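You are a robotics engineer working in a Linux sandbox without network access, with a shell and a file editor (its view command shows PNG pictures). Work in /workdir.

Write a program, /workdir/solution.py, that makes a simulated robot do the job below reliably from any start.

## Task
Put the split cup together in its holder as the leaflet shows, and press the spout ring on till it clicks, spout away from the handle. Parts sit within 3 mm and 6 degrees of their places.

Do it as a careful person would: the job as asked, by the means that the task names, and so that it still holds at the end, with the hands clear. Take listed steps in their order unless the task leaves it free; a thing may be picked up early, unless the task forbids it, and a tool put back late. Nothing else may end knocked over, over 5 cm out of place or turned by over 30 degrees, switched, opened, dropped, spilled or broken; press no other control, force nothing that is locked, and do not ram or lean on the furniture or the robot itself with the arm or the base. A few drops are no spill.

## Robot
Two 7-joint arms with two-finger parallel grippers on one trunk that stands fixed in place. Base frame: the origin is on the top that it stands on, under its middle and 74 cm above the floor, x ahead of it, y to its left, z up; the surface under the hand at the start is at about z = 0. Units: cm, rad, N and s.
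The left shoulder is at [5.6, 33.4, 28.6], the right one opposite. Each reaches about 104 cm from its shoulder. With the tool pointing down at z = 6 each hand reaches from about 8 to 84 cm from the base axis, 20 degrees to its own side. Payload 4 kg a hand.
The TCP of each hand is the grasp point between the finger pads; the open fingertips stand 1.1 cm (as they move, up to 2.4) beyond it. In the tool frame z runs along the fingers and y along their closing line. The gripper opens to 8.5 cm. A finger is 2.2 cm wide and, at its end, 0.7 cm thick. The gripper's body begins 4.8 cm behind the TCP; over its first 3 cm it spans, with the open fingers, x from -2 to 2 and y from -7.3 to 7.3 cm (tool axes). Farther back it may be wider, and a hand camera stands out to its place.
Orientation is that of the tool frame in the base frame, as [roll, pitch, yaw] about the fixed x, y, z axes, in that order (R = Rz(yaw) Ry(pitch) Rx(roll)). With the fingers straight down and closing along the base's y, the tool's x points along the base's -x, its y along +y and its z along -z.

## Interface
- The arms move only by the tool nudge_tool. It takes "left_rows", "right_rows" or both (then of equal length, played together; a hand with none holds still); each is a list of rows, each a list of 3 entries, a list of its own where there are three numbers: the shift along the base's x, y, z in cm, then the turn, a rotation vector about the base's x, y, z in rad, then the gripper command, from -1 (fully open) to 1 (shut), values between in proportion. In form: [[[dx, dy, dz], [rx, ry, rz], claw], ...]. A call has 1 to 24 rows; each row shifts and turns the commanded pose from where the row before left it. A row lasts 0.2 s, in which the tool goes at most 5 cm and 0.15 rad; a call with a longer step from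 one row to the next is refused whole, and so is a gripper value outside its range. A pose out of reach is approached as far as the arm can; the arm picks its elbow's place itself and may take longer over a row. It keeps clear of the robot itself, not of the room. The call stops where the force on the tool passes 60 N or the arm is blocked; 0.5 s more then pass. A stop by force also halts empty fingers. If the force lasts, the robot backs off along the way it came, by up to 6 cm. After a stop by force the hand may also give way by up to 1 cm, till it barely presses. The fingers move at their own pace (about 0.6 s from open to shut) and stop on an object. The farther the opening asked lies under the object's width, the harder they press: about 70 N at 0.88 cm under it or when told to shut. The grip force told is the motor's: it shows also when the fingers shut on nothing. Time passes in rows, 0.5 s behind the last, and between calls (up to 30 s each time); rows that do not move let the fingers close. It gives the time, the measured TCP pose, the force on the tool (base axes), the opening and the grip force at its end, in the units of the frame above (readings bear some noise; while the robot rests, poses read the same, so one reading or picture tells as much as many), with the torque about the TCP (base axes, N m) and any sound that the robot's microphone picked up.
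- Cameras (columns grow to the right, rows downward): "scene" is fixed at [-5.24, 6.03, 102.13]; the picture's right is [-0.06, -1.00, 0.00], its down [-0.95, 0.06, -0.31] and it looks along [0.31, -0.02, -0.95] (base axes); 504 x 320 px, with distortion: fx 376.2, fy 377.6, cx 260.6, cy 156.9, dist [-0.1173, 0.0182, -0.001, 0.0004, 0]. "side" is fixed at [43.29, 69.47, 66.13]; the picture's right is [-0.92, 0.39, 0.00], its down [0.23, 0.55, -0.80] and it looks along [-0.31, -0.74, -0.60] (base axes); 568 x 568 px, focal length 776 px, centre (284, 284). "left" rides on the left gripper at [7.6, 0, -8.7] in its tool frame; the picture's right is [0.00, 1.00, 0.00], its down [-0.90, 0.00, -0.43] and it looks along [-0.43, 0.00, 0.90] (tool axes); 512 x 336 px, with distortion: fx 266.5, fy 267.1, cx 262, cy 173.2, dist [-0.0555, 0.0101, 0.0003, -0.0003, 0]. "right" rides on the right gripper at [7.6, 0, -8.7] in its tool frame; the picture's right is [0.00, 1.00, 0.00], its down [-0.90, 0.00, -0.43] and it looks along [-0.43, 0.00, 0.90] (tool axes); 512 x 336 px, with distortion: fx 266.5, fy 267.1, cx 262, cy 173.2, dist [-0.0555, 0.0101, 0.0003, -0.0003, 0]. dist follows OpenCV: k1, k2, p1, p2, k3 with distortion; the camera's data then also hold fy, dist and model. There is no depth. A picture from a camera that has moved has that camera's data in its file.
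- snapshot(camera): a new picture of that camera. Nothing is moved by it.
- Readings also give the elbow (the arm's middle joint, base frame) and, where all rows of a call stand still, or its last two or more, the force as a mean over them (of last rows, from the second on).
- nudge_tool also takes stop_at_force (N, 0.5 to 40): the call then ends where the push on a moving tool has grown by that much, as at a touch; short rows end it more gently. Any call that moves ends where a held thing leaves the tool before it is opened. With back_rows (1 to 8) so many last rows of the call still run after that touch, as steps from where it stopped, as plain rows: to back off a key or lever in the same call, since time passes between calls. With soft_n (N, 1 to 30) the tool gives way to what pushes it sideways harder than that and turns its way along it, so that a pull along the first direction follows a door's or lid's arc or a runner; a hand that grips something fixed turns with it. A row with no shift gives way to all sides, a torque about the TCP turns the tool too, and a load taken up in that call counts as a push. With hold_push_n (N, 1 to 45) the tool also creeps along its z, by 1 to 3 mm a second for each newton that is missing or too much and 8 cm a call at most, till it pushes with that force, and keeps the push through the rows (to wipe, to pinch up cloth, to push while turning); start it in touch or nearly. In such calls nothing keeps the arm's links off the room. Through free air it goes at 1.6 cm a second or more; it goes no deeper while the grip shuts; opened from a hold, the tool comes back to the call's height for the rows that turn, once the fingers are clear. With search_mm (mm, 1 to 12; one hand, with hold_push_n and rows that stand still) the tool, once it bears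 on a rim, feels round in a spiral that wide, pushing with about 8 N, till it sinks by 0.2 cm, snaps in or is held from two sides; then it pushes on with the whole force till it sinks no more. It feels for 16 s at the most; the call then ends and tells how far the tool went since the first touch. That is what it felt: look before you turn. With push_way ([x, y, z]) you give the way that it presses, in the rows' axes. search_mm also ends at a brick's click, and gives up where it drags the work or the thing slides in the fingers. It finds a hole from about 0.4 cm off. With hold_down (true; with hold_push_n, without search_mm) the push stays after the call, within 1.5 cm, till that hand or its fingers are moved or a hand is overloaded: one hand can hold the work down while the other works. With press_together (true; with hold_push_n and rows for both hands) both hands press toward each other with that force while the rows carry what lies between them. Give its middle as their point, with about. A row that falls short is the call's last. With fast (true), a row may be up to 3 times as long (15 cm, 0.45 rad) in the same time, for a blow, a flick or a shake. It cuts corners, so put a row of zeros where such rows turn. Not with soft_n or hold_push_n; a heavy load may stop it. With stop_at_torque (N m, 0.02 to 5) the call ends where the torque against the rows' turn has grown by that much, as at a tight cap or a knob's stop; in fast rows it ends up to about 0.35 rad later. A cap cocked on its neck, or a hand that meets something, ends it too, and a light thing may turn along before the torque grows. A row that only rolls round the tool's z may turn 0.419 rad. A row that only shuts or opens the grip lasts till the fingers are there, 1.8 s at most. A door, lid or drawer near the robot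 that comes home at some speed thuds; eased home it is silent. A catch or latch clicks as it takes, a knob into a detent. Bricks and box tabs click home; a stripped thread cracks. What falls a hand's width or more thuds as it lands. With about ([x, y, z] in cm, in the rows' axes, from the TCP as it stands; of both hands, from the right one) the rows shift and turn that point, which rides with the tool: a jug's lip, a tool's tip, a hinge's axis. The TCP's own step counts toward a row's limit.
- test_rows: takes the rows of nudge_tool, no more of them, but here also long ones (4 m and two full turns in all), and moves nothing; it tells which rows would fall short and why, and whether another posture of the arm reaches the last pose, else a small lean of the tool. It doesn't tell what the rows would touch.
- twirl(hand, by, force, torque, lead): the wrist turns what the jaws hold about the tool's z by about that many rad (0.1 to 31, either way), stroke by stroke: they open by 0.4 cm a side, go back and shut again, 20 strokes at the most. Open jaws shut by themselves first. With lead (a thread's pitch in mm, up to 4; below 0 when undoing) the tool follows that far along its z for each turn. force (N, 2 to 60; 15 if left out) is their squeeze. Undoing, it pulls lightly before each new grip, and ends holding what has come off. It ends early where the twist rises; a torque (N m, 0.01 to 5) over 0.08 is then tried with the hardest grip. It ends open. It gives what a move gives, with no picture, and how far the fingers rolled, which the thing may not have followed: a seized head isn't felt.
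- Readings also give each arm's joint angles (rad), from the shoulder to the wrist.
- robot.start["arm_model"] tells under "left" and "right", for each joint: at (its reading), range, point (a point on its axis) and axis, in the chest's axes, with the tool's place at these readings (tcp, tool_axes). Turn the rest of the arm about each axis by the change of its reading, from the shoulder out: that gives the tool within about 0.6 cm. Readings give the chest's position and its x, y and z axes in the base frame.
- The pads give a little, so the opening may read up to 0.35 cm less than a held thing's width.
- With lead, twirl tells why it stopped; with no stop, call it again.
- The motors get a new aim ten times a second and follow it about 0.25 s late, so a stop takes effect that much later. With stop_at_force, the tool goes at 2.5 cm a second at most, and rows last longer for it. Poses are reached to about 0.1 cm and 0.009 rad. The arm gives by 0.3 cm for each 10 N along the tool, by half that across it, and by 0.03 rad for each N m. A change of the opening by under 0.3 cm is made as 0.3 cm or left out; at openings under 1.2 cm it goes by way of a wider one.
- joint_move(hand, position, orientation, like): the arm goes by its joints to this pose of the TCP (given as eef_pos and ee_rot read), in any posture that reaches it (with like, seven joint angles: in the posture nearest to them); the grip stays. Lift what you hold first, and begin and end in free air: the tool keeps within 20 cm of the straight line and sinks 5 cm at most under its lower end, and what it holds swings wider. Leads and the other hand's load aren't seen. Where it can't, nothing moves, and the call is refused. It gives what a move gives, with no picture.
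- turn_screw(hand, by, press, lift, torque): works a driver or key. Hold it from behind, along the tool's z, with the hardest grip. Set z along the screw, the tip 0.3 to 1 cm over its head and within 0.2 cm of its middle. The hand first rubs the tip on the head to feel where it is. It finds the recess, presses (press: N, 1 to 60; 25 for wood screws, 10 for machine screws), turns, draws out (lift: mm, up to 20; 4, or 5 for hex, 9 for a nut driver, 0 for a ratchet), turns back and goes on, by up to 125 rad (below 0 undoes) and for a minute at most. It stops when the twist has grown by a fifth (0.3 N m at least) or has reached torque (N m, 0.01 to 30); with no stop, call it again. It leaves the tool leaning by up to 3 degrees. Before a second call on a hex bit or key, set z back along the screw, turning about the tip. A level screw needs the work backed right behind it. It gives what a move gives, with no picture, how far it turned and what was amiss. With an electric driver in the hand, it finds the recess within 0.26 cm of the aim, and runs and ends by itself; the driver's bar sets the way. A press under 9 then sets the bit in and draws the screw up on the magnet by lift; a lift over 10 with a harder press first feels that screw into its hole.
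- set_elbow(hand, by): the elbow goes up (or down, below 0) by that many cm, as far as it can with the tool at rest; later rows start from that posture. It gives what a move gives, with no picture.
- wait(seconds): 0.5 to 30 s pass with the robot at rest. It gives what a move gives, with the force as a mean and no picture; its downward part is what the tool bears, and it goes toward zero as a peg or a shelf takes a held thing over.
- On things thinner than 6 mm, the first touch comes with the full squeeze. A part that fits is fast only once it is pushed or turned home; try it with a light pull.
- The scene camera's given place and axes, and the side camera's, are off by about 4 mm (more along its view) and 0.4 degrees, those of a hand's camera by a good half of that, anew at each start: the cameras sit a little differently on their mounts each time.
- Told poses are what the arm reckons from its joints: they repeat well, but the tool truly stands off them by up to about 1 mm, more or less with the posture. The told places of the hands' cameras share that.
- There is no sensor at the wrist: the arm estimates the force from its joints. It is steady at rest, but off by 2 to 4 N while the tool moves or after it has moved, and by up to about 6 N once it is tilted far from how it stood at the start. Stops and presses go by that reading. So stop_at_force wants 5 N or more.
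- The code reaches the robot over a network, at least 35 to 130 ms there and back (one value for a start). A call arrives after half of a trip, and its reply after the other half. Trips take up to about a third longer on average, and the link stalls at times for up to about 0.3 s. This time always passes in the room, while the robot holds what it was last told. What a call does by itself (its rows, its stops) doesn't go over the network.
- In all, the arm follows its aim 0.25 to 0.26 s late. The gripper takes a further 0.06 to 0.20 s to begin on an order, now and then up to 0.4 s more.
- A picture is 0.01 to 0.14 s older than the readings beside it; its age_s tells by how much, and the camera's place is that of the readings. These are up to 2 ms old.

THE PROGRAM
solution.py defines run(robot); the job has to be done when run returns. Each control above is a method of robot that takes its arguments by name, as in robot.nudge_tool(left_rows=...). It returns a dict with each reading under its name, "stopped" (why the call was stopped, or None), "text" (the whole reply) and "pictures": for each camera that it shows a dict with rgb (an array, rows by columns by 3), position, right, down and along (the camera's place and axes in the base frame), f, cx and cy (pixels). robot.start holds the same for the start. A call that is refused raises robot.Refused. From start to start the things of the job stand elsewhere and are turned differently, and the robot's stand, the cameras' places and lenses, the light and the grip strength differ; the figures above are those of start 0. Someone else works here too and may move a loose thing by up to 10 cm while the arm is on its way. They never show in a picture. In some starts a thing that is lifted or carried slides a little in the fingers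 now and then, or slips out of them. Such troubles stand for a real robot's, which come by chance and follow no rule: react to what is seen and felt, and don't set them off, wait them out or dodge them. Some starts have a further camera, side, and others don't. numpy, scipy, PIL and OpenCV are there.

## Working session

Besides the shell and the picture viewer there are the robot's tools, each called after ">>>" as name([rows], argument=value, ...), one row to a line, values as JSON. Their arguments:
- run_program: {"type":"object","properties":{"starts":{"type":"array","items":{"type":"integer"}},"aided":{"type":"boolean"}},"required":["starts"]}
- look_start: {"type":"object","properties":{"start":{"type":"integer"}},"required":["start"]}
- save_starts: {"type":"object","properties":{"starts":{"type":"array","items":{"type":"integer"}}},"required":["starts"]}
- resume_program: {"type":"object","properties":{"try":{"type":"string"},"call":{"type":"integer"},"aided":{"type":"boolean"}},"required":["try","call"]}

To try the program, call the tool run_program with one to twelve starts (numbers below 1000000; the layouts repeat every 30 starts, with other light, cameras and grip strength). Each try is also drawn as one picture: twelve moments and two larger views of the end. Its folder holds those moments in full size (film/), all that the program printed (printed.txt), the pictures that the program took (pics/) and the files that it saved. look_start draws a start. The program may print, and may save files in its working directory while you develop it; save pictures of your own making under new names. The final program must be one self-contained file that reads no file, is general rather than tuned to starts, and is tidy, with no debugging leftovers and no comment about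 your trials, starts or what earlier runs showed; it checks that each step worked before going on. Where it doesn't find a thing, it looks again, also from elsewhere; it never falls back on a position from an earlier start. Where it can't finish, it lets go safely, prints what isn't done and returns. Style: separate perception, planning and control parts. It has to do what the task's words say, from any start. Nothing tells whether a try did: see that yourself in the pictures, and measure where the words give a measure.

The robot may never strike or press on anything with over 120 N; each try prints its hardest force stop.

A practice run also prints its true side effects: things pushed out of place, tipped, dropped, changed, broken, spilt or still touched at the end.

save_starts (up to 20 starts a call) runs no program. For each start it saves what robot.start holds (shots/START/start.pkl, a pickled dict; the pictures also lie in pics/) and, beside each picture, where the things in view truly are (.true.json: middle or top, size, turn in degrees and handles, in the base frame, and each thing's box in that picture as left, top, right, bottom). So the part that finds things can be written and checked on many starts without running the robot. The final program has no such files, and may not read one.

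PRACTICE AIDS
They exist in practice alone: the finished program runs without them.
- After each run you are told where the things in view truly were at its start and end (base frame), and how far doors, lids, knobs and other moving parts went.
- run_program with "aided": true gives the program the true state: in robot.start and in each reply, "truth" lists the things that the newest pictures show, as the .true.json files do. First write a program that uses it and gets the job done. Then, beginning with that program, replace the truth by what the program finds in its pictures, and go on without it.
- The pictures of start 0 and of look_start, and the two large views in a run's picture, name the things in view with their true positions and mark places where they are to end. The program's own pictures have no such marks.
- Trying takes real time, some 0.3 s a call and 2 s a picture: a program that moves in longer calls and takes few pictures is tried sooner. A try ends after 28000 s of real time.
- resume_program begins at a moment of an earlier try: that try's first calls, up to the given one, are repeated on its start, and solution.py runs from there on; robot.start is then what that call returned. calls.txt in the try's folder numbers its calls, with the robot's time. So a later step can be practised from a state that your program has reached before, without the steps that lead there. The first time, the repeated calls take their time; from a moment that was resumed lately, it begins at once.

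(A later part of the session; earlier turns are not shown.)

```bash
cd /workdir; cat src/d_finding.py src/e_scene.py
```

```text
# --- Finding things anywhere on the table. ---------------------------------------------

TABLE_LOW, TABLE_HIGH = np.array([-12.0, -68.0]), np.array([72.0, 68.0])

# How far a thing's shift and turn may be from what is expected.
ON_TABLE = (1.0, 1.0, 0.05, 1e-3, 1e-3, 0.15)
IN_RACK = (0.3, 0.3, 0.05, 0.02, 0.02, 0.05)
ASKEW = (0.3, 0.3, 0.15, 0.03, 0.03, 0.06)
IN_CUP = (0.1, 0.1, 0.1, 0.004, 0.004, 0.03)

# Coloured spots of the leaflet's print: along its y, and up the sheet.
LEAFLET_SPOTS = {"teal": [(12.7, 10.4), (12.7, 8.8), (11.2, 13.4), (5.3, 7.5), (7.3, 9.0), (-4.3, 7.1),
                          (-1.2, 8.3), (-7.2, 8.6), (-9.1, 8.9), (-11.3, 6.6), (-17.4, 6.6), (-14.4, 3.8),
                          (-14.4, 9.4)],
                 "yellow": [(6.0, 21.2), (4.2, 22.3)], "pink": [(-4.0, 21.5), (-6.0, 22.0)],
                 "blue": [(-14.2, 21.8), (-15.6, 20.6)]}


def leaflet_match(views, places, blur):
    """How well the print is seen for each (x, y, yaw) of the leaflet."""
    cos, sin = np.cos(places[:, 2:]), np.sin(places[:, 2:])
    total = np.zeros(len(places))
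    for colour, spots in LEAFLET_SPOTS.items():
        x, y, z = np.array([LEAFLET_SLOPE * up + (0, along, 0) for along, up in spots]).T
        points = np.stack([places[:, :1] + cos * x - sin * y, places[:, 1:2] + sin * x + cos * y,
                           z + 0 * cos], -1)
        for view in views:
            spread = blur * view.focal[0] / view.camera[2, 3]
            seen = np.sqrt(cv2.GaussianBlur(view.colour(colour), (0, 0), spread).clip(0))
            pixels = view.project(points)
            total += np.sum((sample(seen, pixels) - 0.2) * view.inside(pixels), 1)
    return total


def find_leaflet(views):
    def best_of(xs, ys, yaws, blur):
        places = np.stack(np.meshgrid(xs, ys, yaws), -1).reshape(-1, 3)
        match = leaflet_match(views, places, blur)
        return places[match.argmax()], match.max()

    (x, y, yaw), _ = best_of(np.arange(20, 70, 1.4), np.arange(-35, 35, 1.4), np.arange(-0.6, 0.61, 0.1), 0.8)
    steps = np.linspace(-1, 1, 11)
    (x, y, yaw), match = best_of(x + 1.5 * steps, y + 1.5 * steps, yaw + 0.12 * steps, 0.35)
    return upright(x, y, yaw) if match > 5 else None


def patches(view, colour, height, least_area, others):
    """Patches of a colour over the table: middle point, pixels a cm and half size in pixels."""
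    _, _, stats, _ = cv2.connectedComponentsWithStats(
        cv2.morphologyEx((view.colour(colour) > 0.5).astype(np.uint8), cv2.MORPH_CLOSE, np.ones((3, 3))))
    if len(stats) < 2:
        return []
    halves = stats[1:, 2:4] / 2
    points, depths = view.on_level(stats[1:, :2] + halves - 0.5, height)
    scales = view.focal[0] / depths
    keep = (stats[1:, 4] / scales ** 2 > least_area) & view.unhidden(points, others)
    keep &= np.all((points[:, :2] > TABLE_LOW) & (points[:, :2] < TABLE_HIGH), 1)
    return list(zip(points[keep], scales[keep], halves[keep]))


def slide_outline(view, shape, frame, tint, scale, half):
    """The best level shift of a placed shape's outline over a colour map, and its contrast."""
    points, _, out = shape.outline(apply(inverse(frame), view.camera[:3, 3]), 1 / view.focal[0])
    middle = apply(frame, shape.middle)
    centre = view.project(middle)
    offset = max(0.28, 1.4 / scale)
    inner, outer = (view.project(apply(frame, points + side * offset * out)) - centre for side in (-1, 1))
    if len(points) < 10 or np.abs(outer).max() > 300:
        return 0.0, frame
    radius = np.abs(np.vstack([inner, outer])).max(0).astype(int) + 2
    kernel = np.zeros(2 * radius[::-1] + 1, np.float32)
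    for pixels, sign in ((inner, 1), (outer, -1)):
        np.add.at(kernel, tuple((pixels + radius).round().astype(int).T[::-1]), sign / len(points))
    play = (np.abs(half - radius) + 1.5 * scale).astype(int)
    window = cv2.getRectSubPix(tint, tuple(2 * (radius + play) + 1), tuple(centre))
    _, contrast, _, best = cv2.minMaxLoc(cv2.matchTemplate(window, kernel, cv2.TM_CCORR))
    found, _ = view.on_level(centre + best - play, middle[2])
    return contrast, shifted(frame, found[0] - middle)


def guess_poses(view, shape, colour, rests, others, near=None):
    """(contrast, pose) guesses for a shape that rests in one of these poses, shifted over the table."""
    guesses = []
    middle = shape.middle
    least_area = 0.07 * np.prod(np.sort(shape.high - shape.low)[1:])
    for point, scale, half in patches(view, colour, apply(rests[0], middle)[2], least_area, others):
        if near is not None and np.linalg.norm(point[:2] - near[:2]) > 16:
            continue
        tint = cv2.GaussianBlur(view.colour(colour), (0, 0), max(0.6, 0.15 * scale))
        for rest in rests:
            frame = shifted(rest, (point - apply(rest, middle)) * (1, 1, 0))
            guesses.append(slide_outline(view, shape, frame, tint, scale, half))
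    return guesses


def turned(rest, span=2 * np.pi, step=0.175):
    count = int(round(span / step))
    return [upright(0, 0, span * n / count) @ rest for n in range(count)]


def best_distinct(rated, count, alike):
    """The best (merit, pose) pairs, leaving out those that are like a better one."""
    kept = []
    for merit, frame in sorted(rated, key=lambda pair: -pair[0]):
        if len(kept) < count and not any(alike(frame, other) for _, other in kept):
            kept.append((merit, frame))
    return kept


def fit_pose(models, views, frame, spread=ON_TABLE, reaches=(5, 3, 2)):
    """Shift and turn a thing to fit the views: the share of its edges found, and its pose."""
    items = [(model, view) for model in models for view in views]

    def place(x):
        moved = nudged(frame, x)
        return [(moved, view.camera) for _, view in items]

    fit = Fit(items, place, spread, reaches)
    return fit.count.sum() / max(fit.expected.sum(), 40), fit.places[0][0]


def find_resting(views, shape, colour, rests, others, near=None):
    """(merit, pose) pairs for a shape on the table, the best first."""
    guesses = [guess for view in views for guess in guess_poses(view, shape, colour, rests, others, near)]
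    guesses = best_distinct([guess for guess in guesses if guess[0] > 0.2], 8,
                            lambda a, b: np.all(np.less(gap_between(a, b), (2, 0.4))))
    fits = [fit_pose([Outline(shape, colour, others)], views, frame) for _, frame in guesses]
    return best_distinct(fits, 3, lambda a, b: gap_between(a, b)[0] < 1.5)


def spout_aligned(views, ring, others):
    """The ring's pose turned about its axis to where the views show the spout, if they do."""
    probes = [(x, y, 2.0) for x, y in ((-0.7, -6.1), (0.7, -6.1), (-0.6, -6.7), (0.6, -6.7),
                                       (-1.8, -6.2), (1.8, -6.2), (-1.45, -6.9), (1.45, -6.9))]
    frames = [ring @ turn for turn in turned(np.eye(4), step=0.035)]
    points = np.vstack([apply(frame, probes) for frame in frames])
    contrast = np.zeros(len(frames))
    for view in views:
        pixels = view.project(points)
        seen = view.inside(pixels) & view.unhidden(points, others, RING.colour)
        tints = (sample(view.colour(RING.colour), pixels[None])[0] - 0.5) * seen
        contrast += tints.reshape(-1, 8) @ np.repeat([0.25, -0.25], 4)
    contrast = gaussian_filter(contrast, 1.0, mode="wrap")
    log("SPOUT", round(contrast.max(), 2), "at", np.degrees(wrap(0.035 * contrast.argmax())).round(), "here", round(contrast[0], 2))  # DEV
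    return frames[contrast.argmax()] if contrast.max() > 0.55 else ring


def fit_part(kind, views, frame, spread, others):
    """The share of a part's edges that the views show near this pose, and its exact pose."""
    model = Outline(kind.shape, kind.colour, others)
    merit, frame = fit_pose([model], views, frame, spread, (8, 5, 3, 2, 2))
    if kind is RING:
        merit, frame = fit_pose([model], views, spout_aligned(views, frame, others), spread, (4, 3, 2))
    return merit, frame


def find_cup(views, others):
    """The cup's pose: its holder gives the place, the block under its rail the direction."""
    found = []
    for _, holder in find_resting(views, HOLDER, "wood", turned(np.eye(4), np.pi / 2), others):
        models = [Outline(HOLDER, "wood", others + [Body(CUP, holder)]), Rim()]
        fits = [fit_pose(models, [view], holder, (1, 1, 0.3, 1e-4, 1e-4, 0.15)) for view in views]
        found.append((np.mean(sorted(merit for merit, _ in fits)[-2:]), holder))
    merit, holder = max(found, key=lambda pair: pair[0], default=(0, None))
    if merit < 0.5:
        return None

    def wood_at_block(cup):
        points = apply(cup, [(x, -5.95, RAIL_FOOT) for x in (-0.7, 0, 0.7)])
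        shares = [sample(view.colour("wood"), view.project(points)[None]).mean() for view in views
                  if view.inside(view.project(points)).all()
                  and view.unhidden(points, [Body(CUP_WALL, cup)]).all()]
        return np.mean(shares) if shares else 0.5

    return min((holder @ quarter for quarter in turned(np.eye(4), step=np.pi / 2)), key=wood_at_block)


def find_rack(views, others, near=None):
    found = find_resting(views, RACK, "wood", turned(np.eye(4), np.pi), others, near)
    return found[0][1] if found and found[0][0] > 0.3 else None


def find_racked(views, rack, kind):
    """(merit, pose) pairs for dividers of this kind in the rack's slots, the best first."""
    model = Outline(kind.shape, kind.colour, [Body(RACK, rack)])
    spread = (0.2, 0.2, 0.03, 0.01, 0.01, 0.02)
    fits = [fit_pose([model], views, rack @ pose((x, 0, RACK_FLOOR)), spread, (4, 2)) for x in RACK_SLOTS]
    return sorted(fits, key=lambda pair: -pair[0])


def calibrate(views, cup, others):
    """From views round the cup: the cup's pose and the camera's mount, or None if they do not fit."""
    models = [Outline(HOLDER, "wood", others + [Body(CUP, cup)]), Rim(others)]
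    items = [(model, view) for view in views for model in models]

    def place(x):
        moved, mount = cup @ upright(*x[:3]), pose(x[3:6], x[6:])
        return [(moved, view.told @ mount) for _, view in items]

    fit = Fit(items, place, (1, 1, 0.1, 0.25, 0.25, 0.35, 0.005, 0.005, 0.005), (12, 8, 5, 3, 2, 2))
    if np.sum(fit.support[::2] > 0.6) < 2:
        return None
    return fit.places[0][0], pose(fit.x[3:6], fit.x[6:])


# --- Finding a part that has fallen and may lie any way round. -------------------------

CELL = 0.45


def traces(views, colour, others):
    """Points on the table where a colour shows that no known thing accounts for, the clearest first."""
    sightings = []
    for view in views:
        pixels = np.argwhere(view.colour(colour) > 0.5)[:, ::-1]
        if len(pixels) == 0:
            continue
        points, depths = view.on_level(pixels, 0)
        known = [body for body in others if body.colour == colour or body.shape is LEAFLET]
        keep = np.all((points[:, :2] > TABLE_LOW) & (points[:, :2] < TABLE_HIGH), 1)
        keep[keep] = view.unhidden(points[keep], known)
        areas = np.zeros(view.image.shape[:2], np.float32)
        areas[tuple(pixels[keep].T[::-1])] = (depths[keep] / view.focal[0]) ** 2
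        solid = cv2.morphologyEx((areas > 0).astype(np.uint8), cv2.MORPH_OPEN, np.ones((4, 4)))
        count, labels, stats, middles = cv2.connectedComponentsWithStats(solid)
        for n in range(1, count):
            patch = areas[labels == n]
            compact = min(1.0, 4 * len(patch) / stats[n, 2:4].max() ** 2)
            sightings.append((view.on_level(middles[n], 2.0)[0][0], min(patch.sum() * compact, 30)))
    found = []
    while sightings:
        points, weights = map(np.array, zip(*sightings))
        close = np.linalg.norm(points[:, None] - points, axis=2) < 5
        group = close[np.argmax(close @ weights ** 2)]
        if weights[group].max() > 2:
            found.append(np.average(points[group], 0, weights[group] ** 2))
        sightings = [sighting for sighting, used in zip(sightings, group) if not used]
    return found


def colour_field(views, colour, corner, counts, others):
    """For each cell of a grid, how well the views that see it agree that it has the colour."""
    points = corner + CELL * np.indices(counts).reshape(3, -1).T
    agree, looks = np.full(len(points), 0.35), np.full(len(points), 0.5)
    for view in views:
        pixels = view.project(points)
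        seen = view.inside(pixels)
        seen[seen] = view.unhidden(points[seen], others, colour)
        agree[seen] += map_coordinates(view.colour(colour), pixels[seen].T[::-1], order=1)
        looks += seen
    return ((agree / looks) ** 3 * (points[:, 2] > -0.3)).reshape(counts)


def search_field(field, corner, shape):
    """(merit, pose) pairs for a shape in a colour field: the best of many random poses, improved."""
    random = np.random.default_rng(0)
    cloud = random.uniform(shape.low - 0.9, shape.high + 0.9, (5000, 3))
    distance = shape.distance(cloud)
    inner, outer = cloud[distance < 0][:70], cloud[(distance > 0.5) & (distance < 0.9)][:70]
    probes = np.vstack([inner, outer]) - shape.middle
    weights = np.concatenate([np.full(len(inner), 1 / len(inner)), np.full(len(outer), -0.6 / len(outer))])

    def merits(grid, middles, turns):
        cells = (middles[:, :, None] + turns.as_matrix() @ probes.T - corner[:, None]) / CELL
        return map_coordinates(grid, cells.transpose(1, 0, 2), order=1) @ weights

    odds = gaussian_filter(field ** 2, 0.3 * shape.radius / CELL).ravel() ** 2 + 1e-12
    cells = np.unravel_index(random.choice(len(odds), 20000, p=odds / odds.sum()), field.shape)
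    middles, turns = corner + CELL * np.transpose(cells), Rotation.from_quat(random.normal(size=(20000, 4)))
    soft = gaussian_filter(field, 1.0)
    best = np.argsort(-merits(soft, middles, turns))[:200]
    for stride in np.geomspace(0.9, 0.12, 16):
        parents = np.repeat(best, 14)
        strides = stride * (np.arange(len(parents)) % 14 > 0)[:, None]
        middles = middles[parents] + 0.6 * strides * random.normal(size=(len(parents), 3))
        turns = Rotation.from_rotvec(strides / shape.radius * random.normal(size=(len(parents), 3))) * turns[parents]
        rated = merits(soft if stride > 0.5 else field, middles, turns)
        best = rated.reshape(-1, 14).argmax(1) + 14 * np.arange(len(best))
    return [(rated[n], pose(middles[n], turns[n].as_rotvec()) @ pose(-shape.middle)) for n in best]


def find_fallen(views, kind, point, others):
    """The pose that best fits the views for a part near a point."""
    half = kind.shape.radius + 4.5
    corner = np.array([point[0] - half, point[1] - half, -CELL])
    counts = (np.array([2 * half, 2 * half, 16]) / CELL).astype(int)
    found = search_field(colour_field(views, kind.colour, corner, counts, others), corner, kind.shape)
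    guesses = best_distinct(found, 8, lambda a, b: kind.apart(a, b) < 1.5)
    model, rated = Outline(kind.shape, kind.colour, others), []
    for _, guess in guesses:
        def place(x):
            return [(guess @ nudged(pose(kind.shape.middle), x) @ pose(-kind.shape.middle), view.camera)
                    for view in views]

        fit = Fit([(model, view) for view in views], place, (0.6, 0.6, 0.6, 0.15, 0.15, 0.15), (8, 6, 4, 3, 2))
        rated.append((fit.count.sum() - 0.4 * fit.expected.sum(), fit.places[0][0]))
    log("FALLEN", kind.name, [round(a) for a, _ in rated])  # DEV
    return max(rated, key=lambda pair: pair[0])[1]


def settled(kind, frame):
    """The pose set down flat on the table, or None if it is far from any way of resting there."""
    for down in kind.downs:
        turn = turn_onto(frame[:3, :3] @ unit(down), -UP)
        if np.linalg.norm(turn) < 0.1 and kind.shape.underside(frame) < 0.5:
            middle = pose(apply(frame, kind.shape.middle))
            return kind.shape.raised(middle @ pose(turn=turn) @ inverse(middle) @ frame, 0)
    return None


# --- What is known about the table. ----------------------------------------------------

# How far the cup may seem to shift and turn between views, and a part in the tool's axes.
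CUP_PLAY = (0.08, 0.08, 0.08, 0.002, 0.002, 0.004)
GRIP_PLAY = (0.2, 0.08, 0.5, 0.02, 0.06, 0.05)

# Ways in which a part may have moved in the fingers: how far down, and round the closing line.
SLIDES = [(0, 0), (0.7, 0), (1.4, 0), (0, 0.12), (0, -0.12), (0, 0.25), (0, -0.25)]


@dataclass(eq=False)
class Part:
    """play tells how the part stands; where is None while it is in a hand or has not been found."""
    kind: Kind
    play: tuple
    where: np.ndarray = None
    placed: bool = False

    def lose(self):
        self.where, self.play, self.placed = None, ASKEW, False


class Scene:
    def __init__(self):
        self.leaflet = self.cup = self.rack = None
        self.parts = [Part(kind, IN_RACK if kind in DIVIDERS else ON_TABLE) for kind, _ in STEPS]

    def bodies(self, *without):
        """All that is known to stand about, but for the given parts and shapes."""
        things = [Body(LEAFLET, self.leaflet), Body(HOLDER, self.cup, "wood"), Body(CUP, self.cup),
                  Body(RACK, self.rack, "wood")]
        things += [Body(part.kind.shape, part.where, part.kind.colour)
                   for part in self.parts if part not in without]
        return ROBOT + [body for body in things if body.frame is not None and body.shape not in without]

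    def loose(self, kind=None):
        return [part for part in self.parts if not part.placed and kind in (None, part.kind)]

    def find_parts(self, views):
        """Find the rack, the dividers in it and the parts that rest on the table; others count as lost."""
        rack = find_rack(views, self.bodies(RACK, *self.loose()))
        self.rack = self.rack if rack is None else rack
        for kind in DIVIDERS if self.rack is not None else []:
            parts = sorted(self.loose(kind), key=lambda part: part.play is not IN_RACK)
            for part, (merit, frame) in zip(parts, find_racked(views, self.rack, kind) if parts else []):
                if merit > (0.12 if part.play is IN_RACK else 0.45):
                    part.where, part.play = frame, IN_RACK
                elif part.play is IN_RACK:
                    part.lose()
        for part in reversed(self.loose()):
            if part.play is not IN_RACK:
                merit, part.where = self._search(part, views) if part.play is ON_TABLE else (0, None)
                if merit < 0.3:
                    part.lose()

    def _search(self, part, views, near=None):
        """Look for a part that rests as it did, but may have been shifted and turned."""
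        kind = part.kind
        rest = np.eye(4) if part.where is None else shifted(part.where, part.where[:3, 3] * (-1, -1, 0))
        found = find_resting(views, kind.shape, kind.colour, turned(rest), self.bodies(part), near)
        return fit_part(kind, views, found[0][1], ON_TABLE, self.bodies(part)) if found else (0.0, None)

    def find_lost(self, part, views, point, goal=None):
        """Look for a part at its goal, then near a point, lying any way round; False if it is not there."""
        kind, others = part.kind, self.bodies(part)
        merit, play = 0.0, ASKEW
        if goal is not None:
            merit, frame = fit_part(kind, views, goal, IN_CUP, others)
            log("ATGOAL", round(float(merit), 2), vec(inverse(goal) @ frame))  # DEV
        if merit < 0.55:
            frame = find_fallen(views, kind, point, others)
            rest = settled(kind, frame)
            if rest is not None:
                frame, play = rest, ON_TABLE
            merit, frame = fit_part(kind, views, frame, play, others)
        log("FOUND", kind.name, round(float(merit), 2), vec(frame), "flat" if play is ON_TABLE else "askew")  # DEV
        if merit > 0.4:
            part.where, part.play = frame, play
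        return merit > 0.4

    def follow_part(self, part, view, search):
        """Bring a part's pose up to date from a close view; False if it is not seen there."""
        fits = [fit_part(part.kind, [view], part.where, part.play, self.bodies(part))]
        if search and part.play is ON_TABLE and fits[0][0] < 0.6:
            fits.append(self._search(part, [view], part.where[:3, 3]))
        merit, frame = max(fits, key=lambda pair: pair[0])
        log("FOLLOW", part.kind.name, [round(float(m), 2) for m, _ in fits], vec(frame), "was", vec(part.where))  # DEV
        if merit > 0.33:
            part.where = frame
        return merit > 0.33

    def sight_held(self, view, cup, kind, held, opening):
        """One view of a held part over the cup: the cup's pose, the part's pose in the tool, whether
        the holder stands where it should, and whether the part was seen."""
        pivot = pose((0, 0, fingertip(opening) - 0.6))
        others = self.bodies(HOLDER) + [Body(kind.shape, view.tool @ held)]
        rim_others = [body for body in others if body.shape is not CUP]
        models = [Outline(HOLDER, "wood", others), Rim(rim_others),
                  Outline(kind.shape, kind.colour, self.bodies(CUP))]

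        def place(x):
            moved = cup @ pose(x[:3], x[3:6])
            slid = view.tool @ pivot @ pose(x[6:9], x[9:]) @ inverse(pivot) @ held
            return [(moved, view.camera), (moved, view.camera), (slid, view.camera)]

        fit = None
        for slide, swing in SLIDES:
            start = np.concatenate([np.zeros(6), -slide * view.tool[2, :3], swing * Y])
            other = Fit([(model, view) for model in models], place, CUP_PLAY + GRIP_PLAY, start=start)
            if fit is None or other.support[2] > fit.support[2] + 0.03:
                fit = other
            if fit.support[2] > 0.8:
                break
        log("AIM", vec(inverse(fit.places[0][0]) @ fit.places[2][0]), "x", fit.x, fit.support.round(2), fit.count, slide, swing)  # DEV
        in_place = fit.expected[0] < 40 or fit.support[:2].max() > 0.3
        return fit.places[0][0], inverse(view.tool) @ fit.places[2][0], in_place, fit.support[2] > 0.33

    def sight_placed(self, part, view, frame):
        """Whether the view shows a part at this pose on the cup."""
        others = self.bodies(part, CUP) + [Body(CUP_WALL, self.cup)]
        share = view.shows(Body(part.kind.shape, frame, part.kind.colour), others)
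        log("PLACED", part.kind.name, round(share, 2))  # DEV
        return share > 0.55
```

```bash
cd /workdir; cat src/f_planning.py
```

```text
# =====================================================================================
# Planning
# =====================================================================================

DOWN = np.diag([-1.0, 1.0, -1.0, 1.0])
WRIST = (0, 0, -31.0)
TWIST_LIMIT, TILT_LIMIT = 2.75, 1.0
CLEAR = 3.0
FAR_LOOK, NEAR_LOOK, HOVER = 10.0, 3.5, 12.5


def tool_pose(at, yaw, lean=0.0):
    """Fingers down. At yaw 0 the camera is on the -x side; a lean tips the wrist away from it."""
    return pose(at, (0, 0, yaw)) @ pose(turn=(0, lean, 0)) @ DOWN


def backed(tool, by):
    moved = tool.copy()
    moved[:3, 3] -= by * tool[:3, 2]
    return moved


PARKED = {"left": tool_pose((32, 42, 38), np.pi), "right": tool_pose((32, -42, 38), np.pi)}

# Two rounds of places from which the hand cameras see the whole table.
STATIONS = [[("right", tool_pose((26, -32, 38), np.pi / 2)), ("right", tool_pose((38, -8, 38), np.pi, 0.2)),
             ("left", tool_pose((26, 28, 38), -np.pi / 2)), ("left", tool_pose((24, 8, 38), np.pi))],
            [("left", tool_pose((42, 22, 38), np.pi, 0.2)), ("left", tool_pose((16, 10, 38), -np.pi / 2)),
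             ("right", tool_pose((42, -26, 38), np.pi, 0.2)), ("right", tool_pose((16, -12, 38), np.pi / 2)),
             ("right", tool_pose((30, 0, 38), np.pi / 2))]]


# --- Ways for a hand. ------------------------------------------------------------------

def heading(tool):
    return np.arctan2(-tool[1, 0] - tool[0, 1], tool[1, 1] - tool[0, 0])


def tilt_of(tool):
    return np.arccos(min(1.0, max(-1.0, -tool[2, 2])))


def heading_and_tilt(tool):
    """A tool's orientation as a turn about the vertical after a tilt about a level axis."""
    yaw = heading(tool)
    return yaw, Rotation.from_matrix((upright(0, 0, -yaw) @ tool @ DOWN)[:3, :3]).as_rotvec()


def bearing(side, tool):
    """Direction of the wrist from its arm's shoulder."""
    x, y, _ = apply(tool, WRIST) - SHOULDERS[side]
    return np.arctan2(y, x)


def twist_of(side, tool):
    """About how far the last joint stands from the middle of its range."""
    return wrap(heading(tool) - bearing(side, tool) + np.pi)


def turn_for(side, start, twist, goal):
    """The change of heading from start to goal that keeps the last joint within its range."""
    return twist_of(side, goal) - twist + wrap(bearing(side, goal) - bearing(side, start))


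def strain(side, tool):
    """Zero for a pose that an arm reaches with ease, infinite for one that it can't."""
    reach = np.linalg.norm(apply(tool, WRIST) - SHOULDERS[side])
    nearness = max((31 - reach) / 5.5, (reach - 66) / 7, (abs(twist_of(side, tool)) - 2) / (TWIST_LIMIT - 2))
    return np.inf if nearness > 1 else max(nearness, 0) ** 2


def effort(side, tool):
    """What it costs an arm, in tilt and strain, to come to a pose along its fingers."""
    tilt = tilt_of(tool)
    if tilt > TILT_LIMIT:
        return np.inf
    return 2 * tilt ** 2 + strain(side, tool) + strain(side, backed(tool, FAR_LOOK))


def between(start, goal, turn=None, step=4.0, swing=0.13):
    """Poses along a straight move, without the first; turn is the change of heading."""
    (yaw, tilt), (last_yaw, last_tilt) = heading_and_tilt(start), heading_and_tilt(goal)
    turn = wrap(last_yaw - yaw) if turn is None else turn
    shift = goal[:3, 3] - start[:3, 3]
    angle = np.hypot(turn, np.linalg.norm(last_tilt - tilt) * 1.2)
    count = max(1, int(np.ceil(max(np.linalg.norm(shift) / step, angle / swing))))
    return [pose(start[:3, 3] + share * shift, (yaw + share * turn) * UP)
            @ pose(turn=tilt + share * (last_tilt - tilt)) @ DOWN
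            for share in np.arange(1, count + 1) / count]


def gap(body, other):
    """Room between two bodies, up to CLEAR."""
    relative = inverse(other.frame) @ body.frame
    return min(other.shape.nearest(apply(relative, body.shape.points), CLEAR),
               body.shape.nearest(apply(inverse(relative), other.shape.points), CLEAR))


def room_for(load, tool, obstacles):
    """Least room between the obstacles or the table and the load, whose poses are in the tool frame."""
    room = CLEAR
    for carried in load:
        body = Body(carried.shape, tool @ carried.frame)
        corners = apply(body.frame, body.shape.corners)
        low, high = corners.min(0) - CLEAR, corners.max(0) + CLEAR
        room = min(room, corners[:, 2].min())
        for other in obstacles:
            theirs = apply(other.frame, other.shape.corners)
            if np.all(theirs.min(0) < high) and np.all(theirs.max(0) > low):
                room = min(room, gap(body, other))
    return room


def empty_hand(opening):
    return [Body(gripper(opening), np.eye(4))]


def round_shoulder(side, path, step):
    """The path, bent outward where it would bring the wrist too near its shoulder."""
    offsets = np.array([apply(tool, WRIST) for tool in path]) - SHOULDERS[side]
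    least = min(29.0, *np.linalg.norm(offsets[[0, -1]], axis=1))
    lacks = np.sqrt(np.maximum(least ** 2 - offsets[:, 2] ** 2, 0)) - np.linalg.norm(offsets[:, :2], axis=1)
    bent = [shifted(tool, max(lack, 0) * way) for tool, lack, way in zip(path, lacks, unit(offsets * (1, 1, 0)))]
    return [tool for a, b in zip(bent, bent[1:]) for tool in between(a, b, step=step + 0.9, swing=0.145)]


def routes(side, start, twist, goal, load, obstacles, step):
    """Ways from start to goal that keep clear of the obstacles: level ones first, then sloping ones."""
    turn = turn_for(side, start, twist, goal)
    ends = min(room_for(load, start, obstacles), room_for(load, goal, obstacles))
    low, high = sorted((start[2, 3], goal[2, 3]))
    heights = [high + rise for rise in (0, 4, 8, 13, 19, 26, 34) if high + rise < 50]
    for height in heights[:2] + list(np.arange(high - 6, low - 5, -6)) + heights[2:]:
        first, last = (at_height(tool, max(height, tool[2, 3])) for tool in (start, goal))
        across = round_shoulder(side, [first] + between(first, last, turn, step), step)
        if any(room_for(load, tool, obstacles) < 1.5 for tool in [first] + across):
            continue
        rise, fall = (between(a, b, 0, step) if abs(a[2, 3] - b[2, 3]) > 0.01 else []
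                      for a, b in ((start, first), (last, goal)))
        if all(room_for(load, tool, obstacles) >= min(ends, 1.0) - 0.3 for tool in rise + fall):
            yield rise + across + fall


def way_out(start, load, obstacles, length):
    """Where to go from a tight place: straight up, unless back along the fingers is clearer."""
    ends = shifted(start, length * UP), backed(start, length)
    up, back = (min(room_for(load, tool, obstacles) for tool in between(start, end, 0, 1.0)[2:]) for end in ends)
    return ends[1] if up < min(back, 1.0) - 0.1 and back > 0.2 else ends[0]


# --- Grips. ----------------------------------------------------------------------------

# tool is the tool's pose in the part's frame; width is the part's between the pads. From that
# pose the open fingers feel their way on by up to feel, until they touch what the part lies on.
Grip = namedtuple("Grip", "tool width opening cost feel", defaults=(0.0, 0.0))
LEANS = np.linspace(-0.8, 0.8, 9)
LET_GO = 1.0


def swung(way, axis, angle):
    return Rotation.from_rotvec(angle * axis).apply(way)


def pinches(point, way, across, depth, width, *more):
    """Grips, with the camera on either side, that come along way, close along across and whose
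    fingertips reach by depth past the point."""
    grips = []
    for closing in (across, -across):
        tool = pose(point)
        tool[:3, :3] = np.column_stack([np.cross(closing, way), closing, way])
        grips.append(Grip(backed(tool, fingertip(width) - depth), width, *more))
    return grips


def skims(point, down, across, lean, width, opening, cost):
    """Grips of a part lying with the direction down on a top, which the fingertips touch at the point."""
    way = swung(down, across, lean)
    along_tip = swung(way, across, np.sign(lean) * np.pi / 2) * abs(np.sign(lean))
    slant = 1 / np.cos(lean)
    return pinches(point + 1.1 * along_tip, way, across, -0.45 * slant, width, opening, cost, 0.85 * slant)


def divider_grips(width):
    """Grips that suit the cup, by the edges of the tab, and further ones for moving the divider."""
    final, others = [], []
    for lean in LEANS[4:]:
        final += pinches((0, 0, 8.25 + 0.4 * lean), swung(-UP, Y, lean), Y, 0.55, TAB_WIDTH, 4.2)
    for lean in (0.7, 0.8, 0.9):
        final += skims((0.15, 0, 8.6), X, Y, lean, TAB_WIDTH, 4.2, 0.5)
    for lean in (-0.8, -0.4, 0, 0.4, 0.8):
        others += skims((0.15, 0, 8.9 - 0.4 * abs(lean)), X, Y, lean, TAB_WIDTH, 4.2, 0.5)
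        for y in np.array([-1, 1]) * max(2.7, width / 2 - 1.3):
            others += skims((0.15, y, DIVIDER_BODY / 2), X, UP, lean, DIVIDER_BODY, FULL_OPENING, 0.7)
        if width < DIVIDER_BODY:
            for z in (1.5, 3.75, 6.0):
                others += skims((0.15, 0, z), X, Y, lean, width, FULL_OPENING, 0.3)
        for y, z in [(y, z) for y in (-1, 0, 1) for z in (-1, 0, 1) if y or z]:
            point = (0, y * (width / 2 - 0.9), 8.6 if (y, z) == (0, 1) else 3.75 + 2.85 * z)
            others += pinches(point, swung(unit(-y * Y - z * UP), X, lean), X, 0.7, 0.3, 2.2)
    return final, others


def handle_grips():
    """Grips that suit the rail, across the loop, and further ones for moving the handle."""
    final, others = [], []
    for opening in (4.0, 2.8):
        for lean in LEANS:
            final += pinches((0, 0.7 + 0.6 * abs(lean), 4.2), swung(-UP, X, lean), X, 2.4 - abs(lean),
                             1.45, opening, (4 - opening) / 3)
        for lean in (-0.7, -0.35, 0):
            others += pinches((0, 1.2, 2.4), swung(-Y, X, lean), X, 1.0, 1.45, opening, (4 - opening) / 3)
    for lean in LEANS:
        others += pinches((0, 0, 3.6), swung(-UP, Y, lean), Y, 1.6 - 0.6 * abs(lean), 4.38, 6.2)
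        others += pinches((0, -1.6, 4.0), swung(-UP, X, lean), X, 1.0, 2.2, 3.8, 0.3)
    for lean in LEANS[::2]:
        for across, width in ((Y, 4.38), (UP, HANDLE_TOP)):
            others += skims((0.6, 0, 2.4), X, across, lean, width, width + 1.8, 0.2)
    return final, others


def ring_grips():
    """Grips of the collar's wall."""
    final = []
    for angle in np.linspace(-2.4, 2.4, 13):
        out = swung(Y, UP, angle)
        for lean in LEANS[1:-1]:
            final += pinches(4.48 * out + (1.8 + 0.7 * abs(lean)) * UP, swung(-UP, out, lean), out, 0.6,
                             0.4, 2.2, 0.3 * abs(angle))
    return final, []


def with_twins(kind, grips):
    return [grip._replace(tool=twin @ grip.tool) for grip in grips for twin in kind.twins]


_GRIPS = {**{kind: divider_grips(DIVIDER_WIDTHS[kind.colour]) for kind in DIVIDERS},
          HANDLE: handle_grips(), RING: ring_grips()}
FINAL_GRIPS = {kind: with_twins(kind, final) for kind, (final, _) in _GRIPS.items()}
ALL_GRIPS = {kind: with_twins(kind, final + others) for kind, (final, others) in _GRIPS.items()}


def centred(held, grip):
    """A part's pose in the tool after the closing fingers have pushed it between them."""
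    planned = inverse(grip.tool)
    turn = turn_between(planned, held) * (0, 1, 0)
    shift = apply(held, grip.tool[:3, 3]) * (1, 0, 1)
    return pose(shift, turn) @ planned


# --- Plans: which hand takes which part how, and where to. -----------------------------

Plan = namedtuple("Plan", "cost side part grip goal")


def direct_plans(part, goal):
    """Plans that bring a part to its goal in one grip, rated by the arm's effort alone."""
    found = []
    for grip in FINAL_GRIPS[part.kind]:
        for side in SHOULDERS:
            cost = grip.cost + effort(side, part.where @ grip.tool)
            if np.isfinite(cost):
                found += [Plan(cost + effort(side, end @ grip.tool), side, part, grip, end)
                          for end in (goal @ twin for twin in part.kind.twins)]
    return [plan for plan in found if np.isfinite(plan.cost)]


def openness(spots, obstacles):
    """How good spots on the table are: with room round them, and in easy reach of both hands."""
    spots = np.asarray(spots) * (1, 1, 0) + UP
    room = np.min([body.shape.distance(apply(inverse(body.frame), spots)) for body in obstacles], 0)
    reach = np.linalg.norm(spots[:, None, :2] - np.array(list(SHOULDERS.values()))[:, :2], axis=2)
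    return np.minimum(room, 11) - 0.4 * np.maximum(28 - reach.min(1), 0) - 0.06 * np.maximum(reach.max(1) - 55, 0)


def free_spots(obstacles, count):
    """(cost, spot) pairs for the most open spots on the table."""
    spots = np.array([(x, y, 0.0) for x in range(14, 54, 2) for y in range(-44, 45, 2)])
    best = best_distinct(zip(openness(spots, obstacles), spots), count, lambda a, b: np.linalg.norm(a - b) < 14)
    return [(0.5 * (best[0][0] - merit), spot) for merit, spot in best]


def resting_places(scene, part, goal):
    """(cost, pose) pairs for a part on free places of the table; the cost is that of going on from there."""
    places, obstacles = [], scene.bodies(part)
    for cost, (x, y, _) in free_spots(obstacles, 3):
        for down in part.kind.downs:
            for rest in turned(part.kind.shape.resting(down), step=np.pi / 4):
                there = Part(part.kind, ON_TABLE, shifted(rest, (x, y, 0)))
                onward = next(clear_plans(direct_plans(there, goal), obstacles), None)
                places.append((cost + (onward.cost if onward else 10.0), there.where))
    return places


def put_downs(side, part, grip, places):
    """Plans to lay a held part on one of the places, or as near to its attitude as the hand can tilt."""
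    found = []
    for cost, rest in places:
        tool = rest @ grip.tool
        excess = max(0.0, tilt_of(tool) - 0.85)
        if excess < 0.8:
            if excess:
                tipped = nudged(tool, np.concatenate([np.zeros(3), excess * unit(turn_onto(tool[:3, 2], -UP))]))
                rest = part.kind.shape.raised(tipped @ inverse(grip.tool), 0)
                tool = rest @ grip.tool
            lift = max(0.0, -gripper(grip.width).underside(tool)) * UP
            found.append(Plan(cost + 7 * excess + effort(side, tool), side, part, grip, shifted(rest, lift)))
    return [plan for plan in found if np.isfinite(plan.cost)]


def staging_plans(part, places):
    """Plans that bring a part to a place from which it can be taken anew."""
    found = []
    for grip in ALL_GRIPS[part.kind]:
        for side in SHOULDERS:
            cost = grip.cost + effort(side, part.where @ grip.tool)
            if np.isfinite(cost):
                best = sorted(put_downs(side, part, grip, places), key=lambda plan: plan.cost)[:4]
                found += [plan._replace(cost=plan.cost + cost) for plan in best]
    return found


def slides(part, obstacles):
    """(cost, shift) pairs that bring a part into the open without pressing it against other things."""
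    shape, lengths, found = part.kind.shape, np.arange(1.5, 16, 1.5), []
    middle, lifted = apply(part.where, shape.middle), shifted(part.where, 0.6 * UP)
    for way in revolve([(1, 0)], np.arange(24) * np.pi / 12):
        shifts = lengths[:, None] * way
        gaps = [min(gap(Body(shape, shifted(lifted, shift)), other) for other in obstacles) for shift in shifts]
        squeeze = np.maximum.accumulate(np.maximum(np.negative(gaps), 0))
        gains = openness(middle + shifts, obstacles) - openness([middle], obstacles)
        costs = np.where((squeeze < 0.75) & (gains > 0.5), 5 * squeeze + 0.15 * lengths - gains, np.inf)
        found += [(costs[n], shifts[n]) for n in np.argsort(costs)[[0, 3]] if np.isfinite(costs[n])]
    return sorted(found, key=lambda pair: pair[0])[:8]


def drag_plans(part, obstacles):
    """Plans to pull a part that no grip reaches into the open, with shut fingertips pressed on its top."""
    shape, back, ways = part.kind.shape, inverse(part.where), slides(part, obstacles)
    middle, found = apply(part.where, shape.middle), []
    for offset in np.array([(x, y, 0) for x in (-2, 0, 2) for y in (-2, 0, 2)]):
        above = middle + offset + 20 * UP
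        depth = shape.first_hit(apply(back, above), apply(back, [above - UP]))[0]
        for yaw, lean in product(np.arange(12) * np.pi / 6, (0, -0.45, 0.45)) if np.isfinite(depth) else []:
            tool = backed(tool_pose(above - (depth - 0.7 - 1.1 * abs(lean)) * UP, yaw, lean), fingertip(0))
            grip = Grip(back @ tool, 0.0, 0.0, 0.3 * np.linalg.norm(offset))
            for side, (cost, shift) in product(SHOULDERS, ways):
                cost += grip.cost + effort(side, tool) + strain(side, shifted(tool, shift))
                found.append(Plan(cost, side, part, grip, shifted(part.where, shift)))
    return [plan for plan in found if np.isfinite(plan.cost)]


def pick_cost(part, grip, obstacles, least=0.25):
    """What it costs, in tight room and poor sight, to take a part with this grip."""
    tool, room = part.where @ grip.tool, CLEAR
    for by in (0, NEAR_LOOK / 2, NEAR_LOOK, FAR_LOOK):
        room = min(room, room_for(empty_hand(grip.opening), backed(tool, by), obstacles))
        if room < least:
            return np.inf
    alike = [apply(inverse(tool), body.frame[:3, 3]) for body in obstacles if body.colour == part.kind.colour]
    blends = any(-5 < x < 0 and abs(y) < 3 for x, y, _ in alike)
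    return 2 * max(0, 1.3 - room) + 0.5 * blends


def has_room_to_end(plan, obstacles):
    """A drag needs room all along its way; a part held by its very edge may be let go a little high."""
    grip = plan.grip
    end = shifted(plan.goal @ grip.tool, (0.3 + grip.feel / 2) * UP)
    tools = [end] if grip.width else between(plan.part.where @ grip.tool, end, step=1.5)
    return all(room_for(empty_hand(grip.width + LET_GO), tool, obstacles) > 0.1 for tool in tools)


def clear_plans(candidates, bodies, tried=()):
    """The plans that have room at both ends, the best first; tried lists the (side, tool pose) of earlier picks."""
    queue = sorted((plan.cost, n, False, plan) for n, plan in enumerate(candidates))
    picks = {}
    while queue:
        cost, n, checked, plan = heapq.heappop(queue)
        if checked:
            yield plan._replace(cost=cost)
            continue
        obstacles = [body for body in bodies if body.frame is not plan.part.where]
        key = plan.part, id(plan.grip)
        if key not in picks:
            picks[key] = pick_cost(plan.part, plan.grip, obstacles)
        if np.isfinite(picks[key]) and has_room_to_end(plan, obstacles):
            tool = plan.part.where @ plan.grip.tool
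            repeats = sum(side == plan.side and np.all(np.less(gap_between(tool, other), (3, 0.3)))
                          for side, other in tried)
            heapq.heappush(queue, (cost + picks[key] + 1.5 * repeats, n, True, plan))


def plan_paths(plan, start, twist):
    """The legs of a plan in outline, for asking the arm whether it reaches along them."""
    pick, put = plan.part.where @ plan.grip.tool, plan.goal @ plan.grip.tool
    look, level = backed(pick, FAR_LOOK), plan.part.kind.shape.raised(plan.goal, HOVER + 2) @ plan.grip.tool
    lifted, high = at_height(pick, level[2, 3]), at_height(look, max(look[2, 3], start[2, 3] - 12))

    def across(a, twist, b):
        return round_shoulder(plan.side, [a] + between(a, b, turn_for(plan.side, a, twist, b)), 4.0)

    return [across(start, twist, high), [look, pick, lifted],
            across(lifted, twist_of(plan.side, lifted), level), [put]]


# --- Poses for looking and pressing. ---------------------------------------------------

PRESS_OPENING = 8.3


def over_cup(side, cup, twist):
    """A pose from which the hand's camera sees the cup and its holder from close by."""
    tool = tool_pose(apply(cup, (0, 0, 20)), 0)
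    return tool_pose(tool[:3, 3], bearing(side, tool) + np.pi + twist)


def round_point(point, obstacles):
    """(side, tool pose) pairs from which the hand cameras see a point on the table from three sides."""
    stations = []
    for yaw in (0, 2.1, 4.2):
        tools = [(abs(skew) + height / 10 - back / 10, upright(*point[:2], yaw + skew) @ tool_pose((-back, 0, height), 0))
                 for skew in (0, 0.6, -0.6) for height in (22, 30) for back in (8, 0)]
        rated = sorted(((cost + 2 * strain(side, tool), side, tool) for cost, tool in tools for side in SHOULDERS),
                       key=lambda row: row[0])
        stations += islice(((side, tool) for cost, side, tool in rated if np.isfinite(cost)
                            and room_for(empty_hand(FULL_OPENING), tool, obstacles) > 2), 1)
    return sorted(stations, key=lambda station: (station[0], twist_of(*station)))


def press_poses(scene, ring):
    """(side, tool pose in the cup) pairs with a fingertip on the collar at either side, the best first."""
    height = RING_RESTS + RING_TOP + fingertip(PRESS_OPENING)
    tools = [tool_pose((0, 0, height), yaw + skew) for yaw in (np.pi / 2, -np.pi / 2) for skew in (0, 0.6, -0.6)]
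    rated = [(strain(side, scene.cup @ tool) + 0.5 * abs(tool[0, 0]), side, tool)
             for side in SHOULDERS for tool in tools
             if room_for(empty_hand(PRESS_OPENING), scene.cup @ tool, scene.bodies(ring)) > 0.3]
    return [(side, tool) for cost, side, tool in sorted(rated, key=lambda row: row[0]) if np.isfinite(cost)]
```

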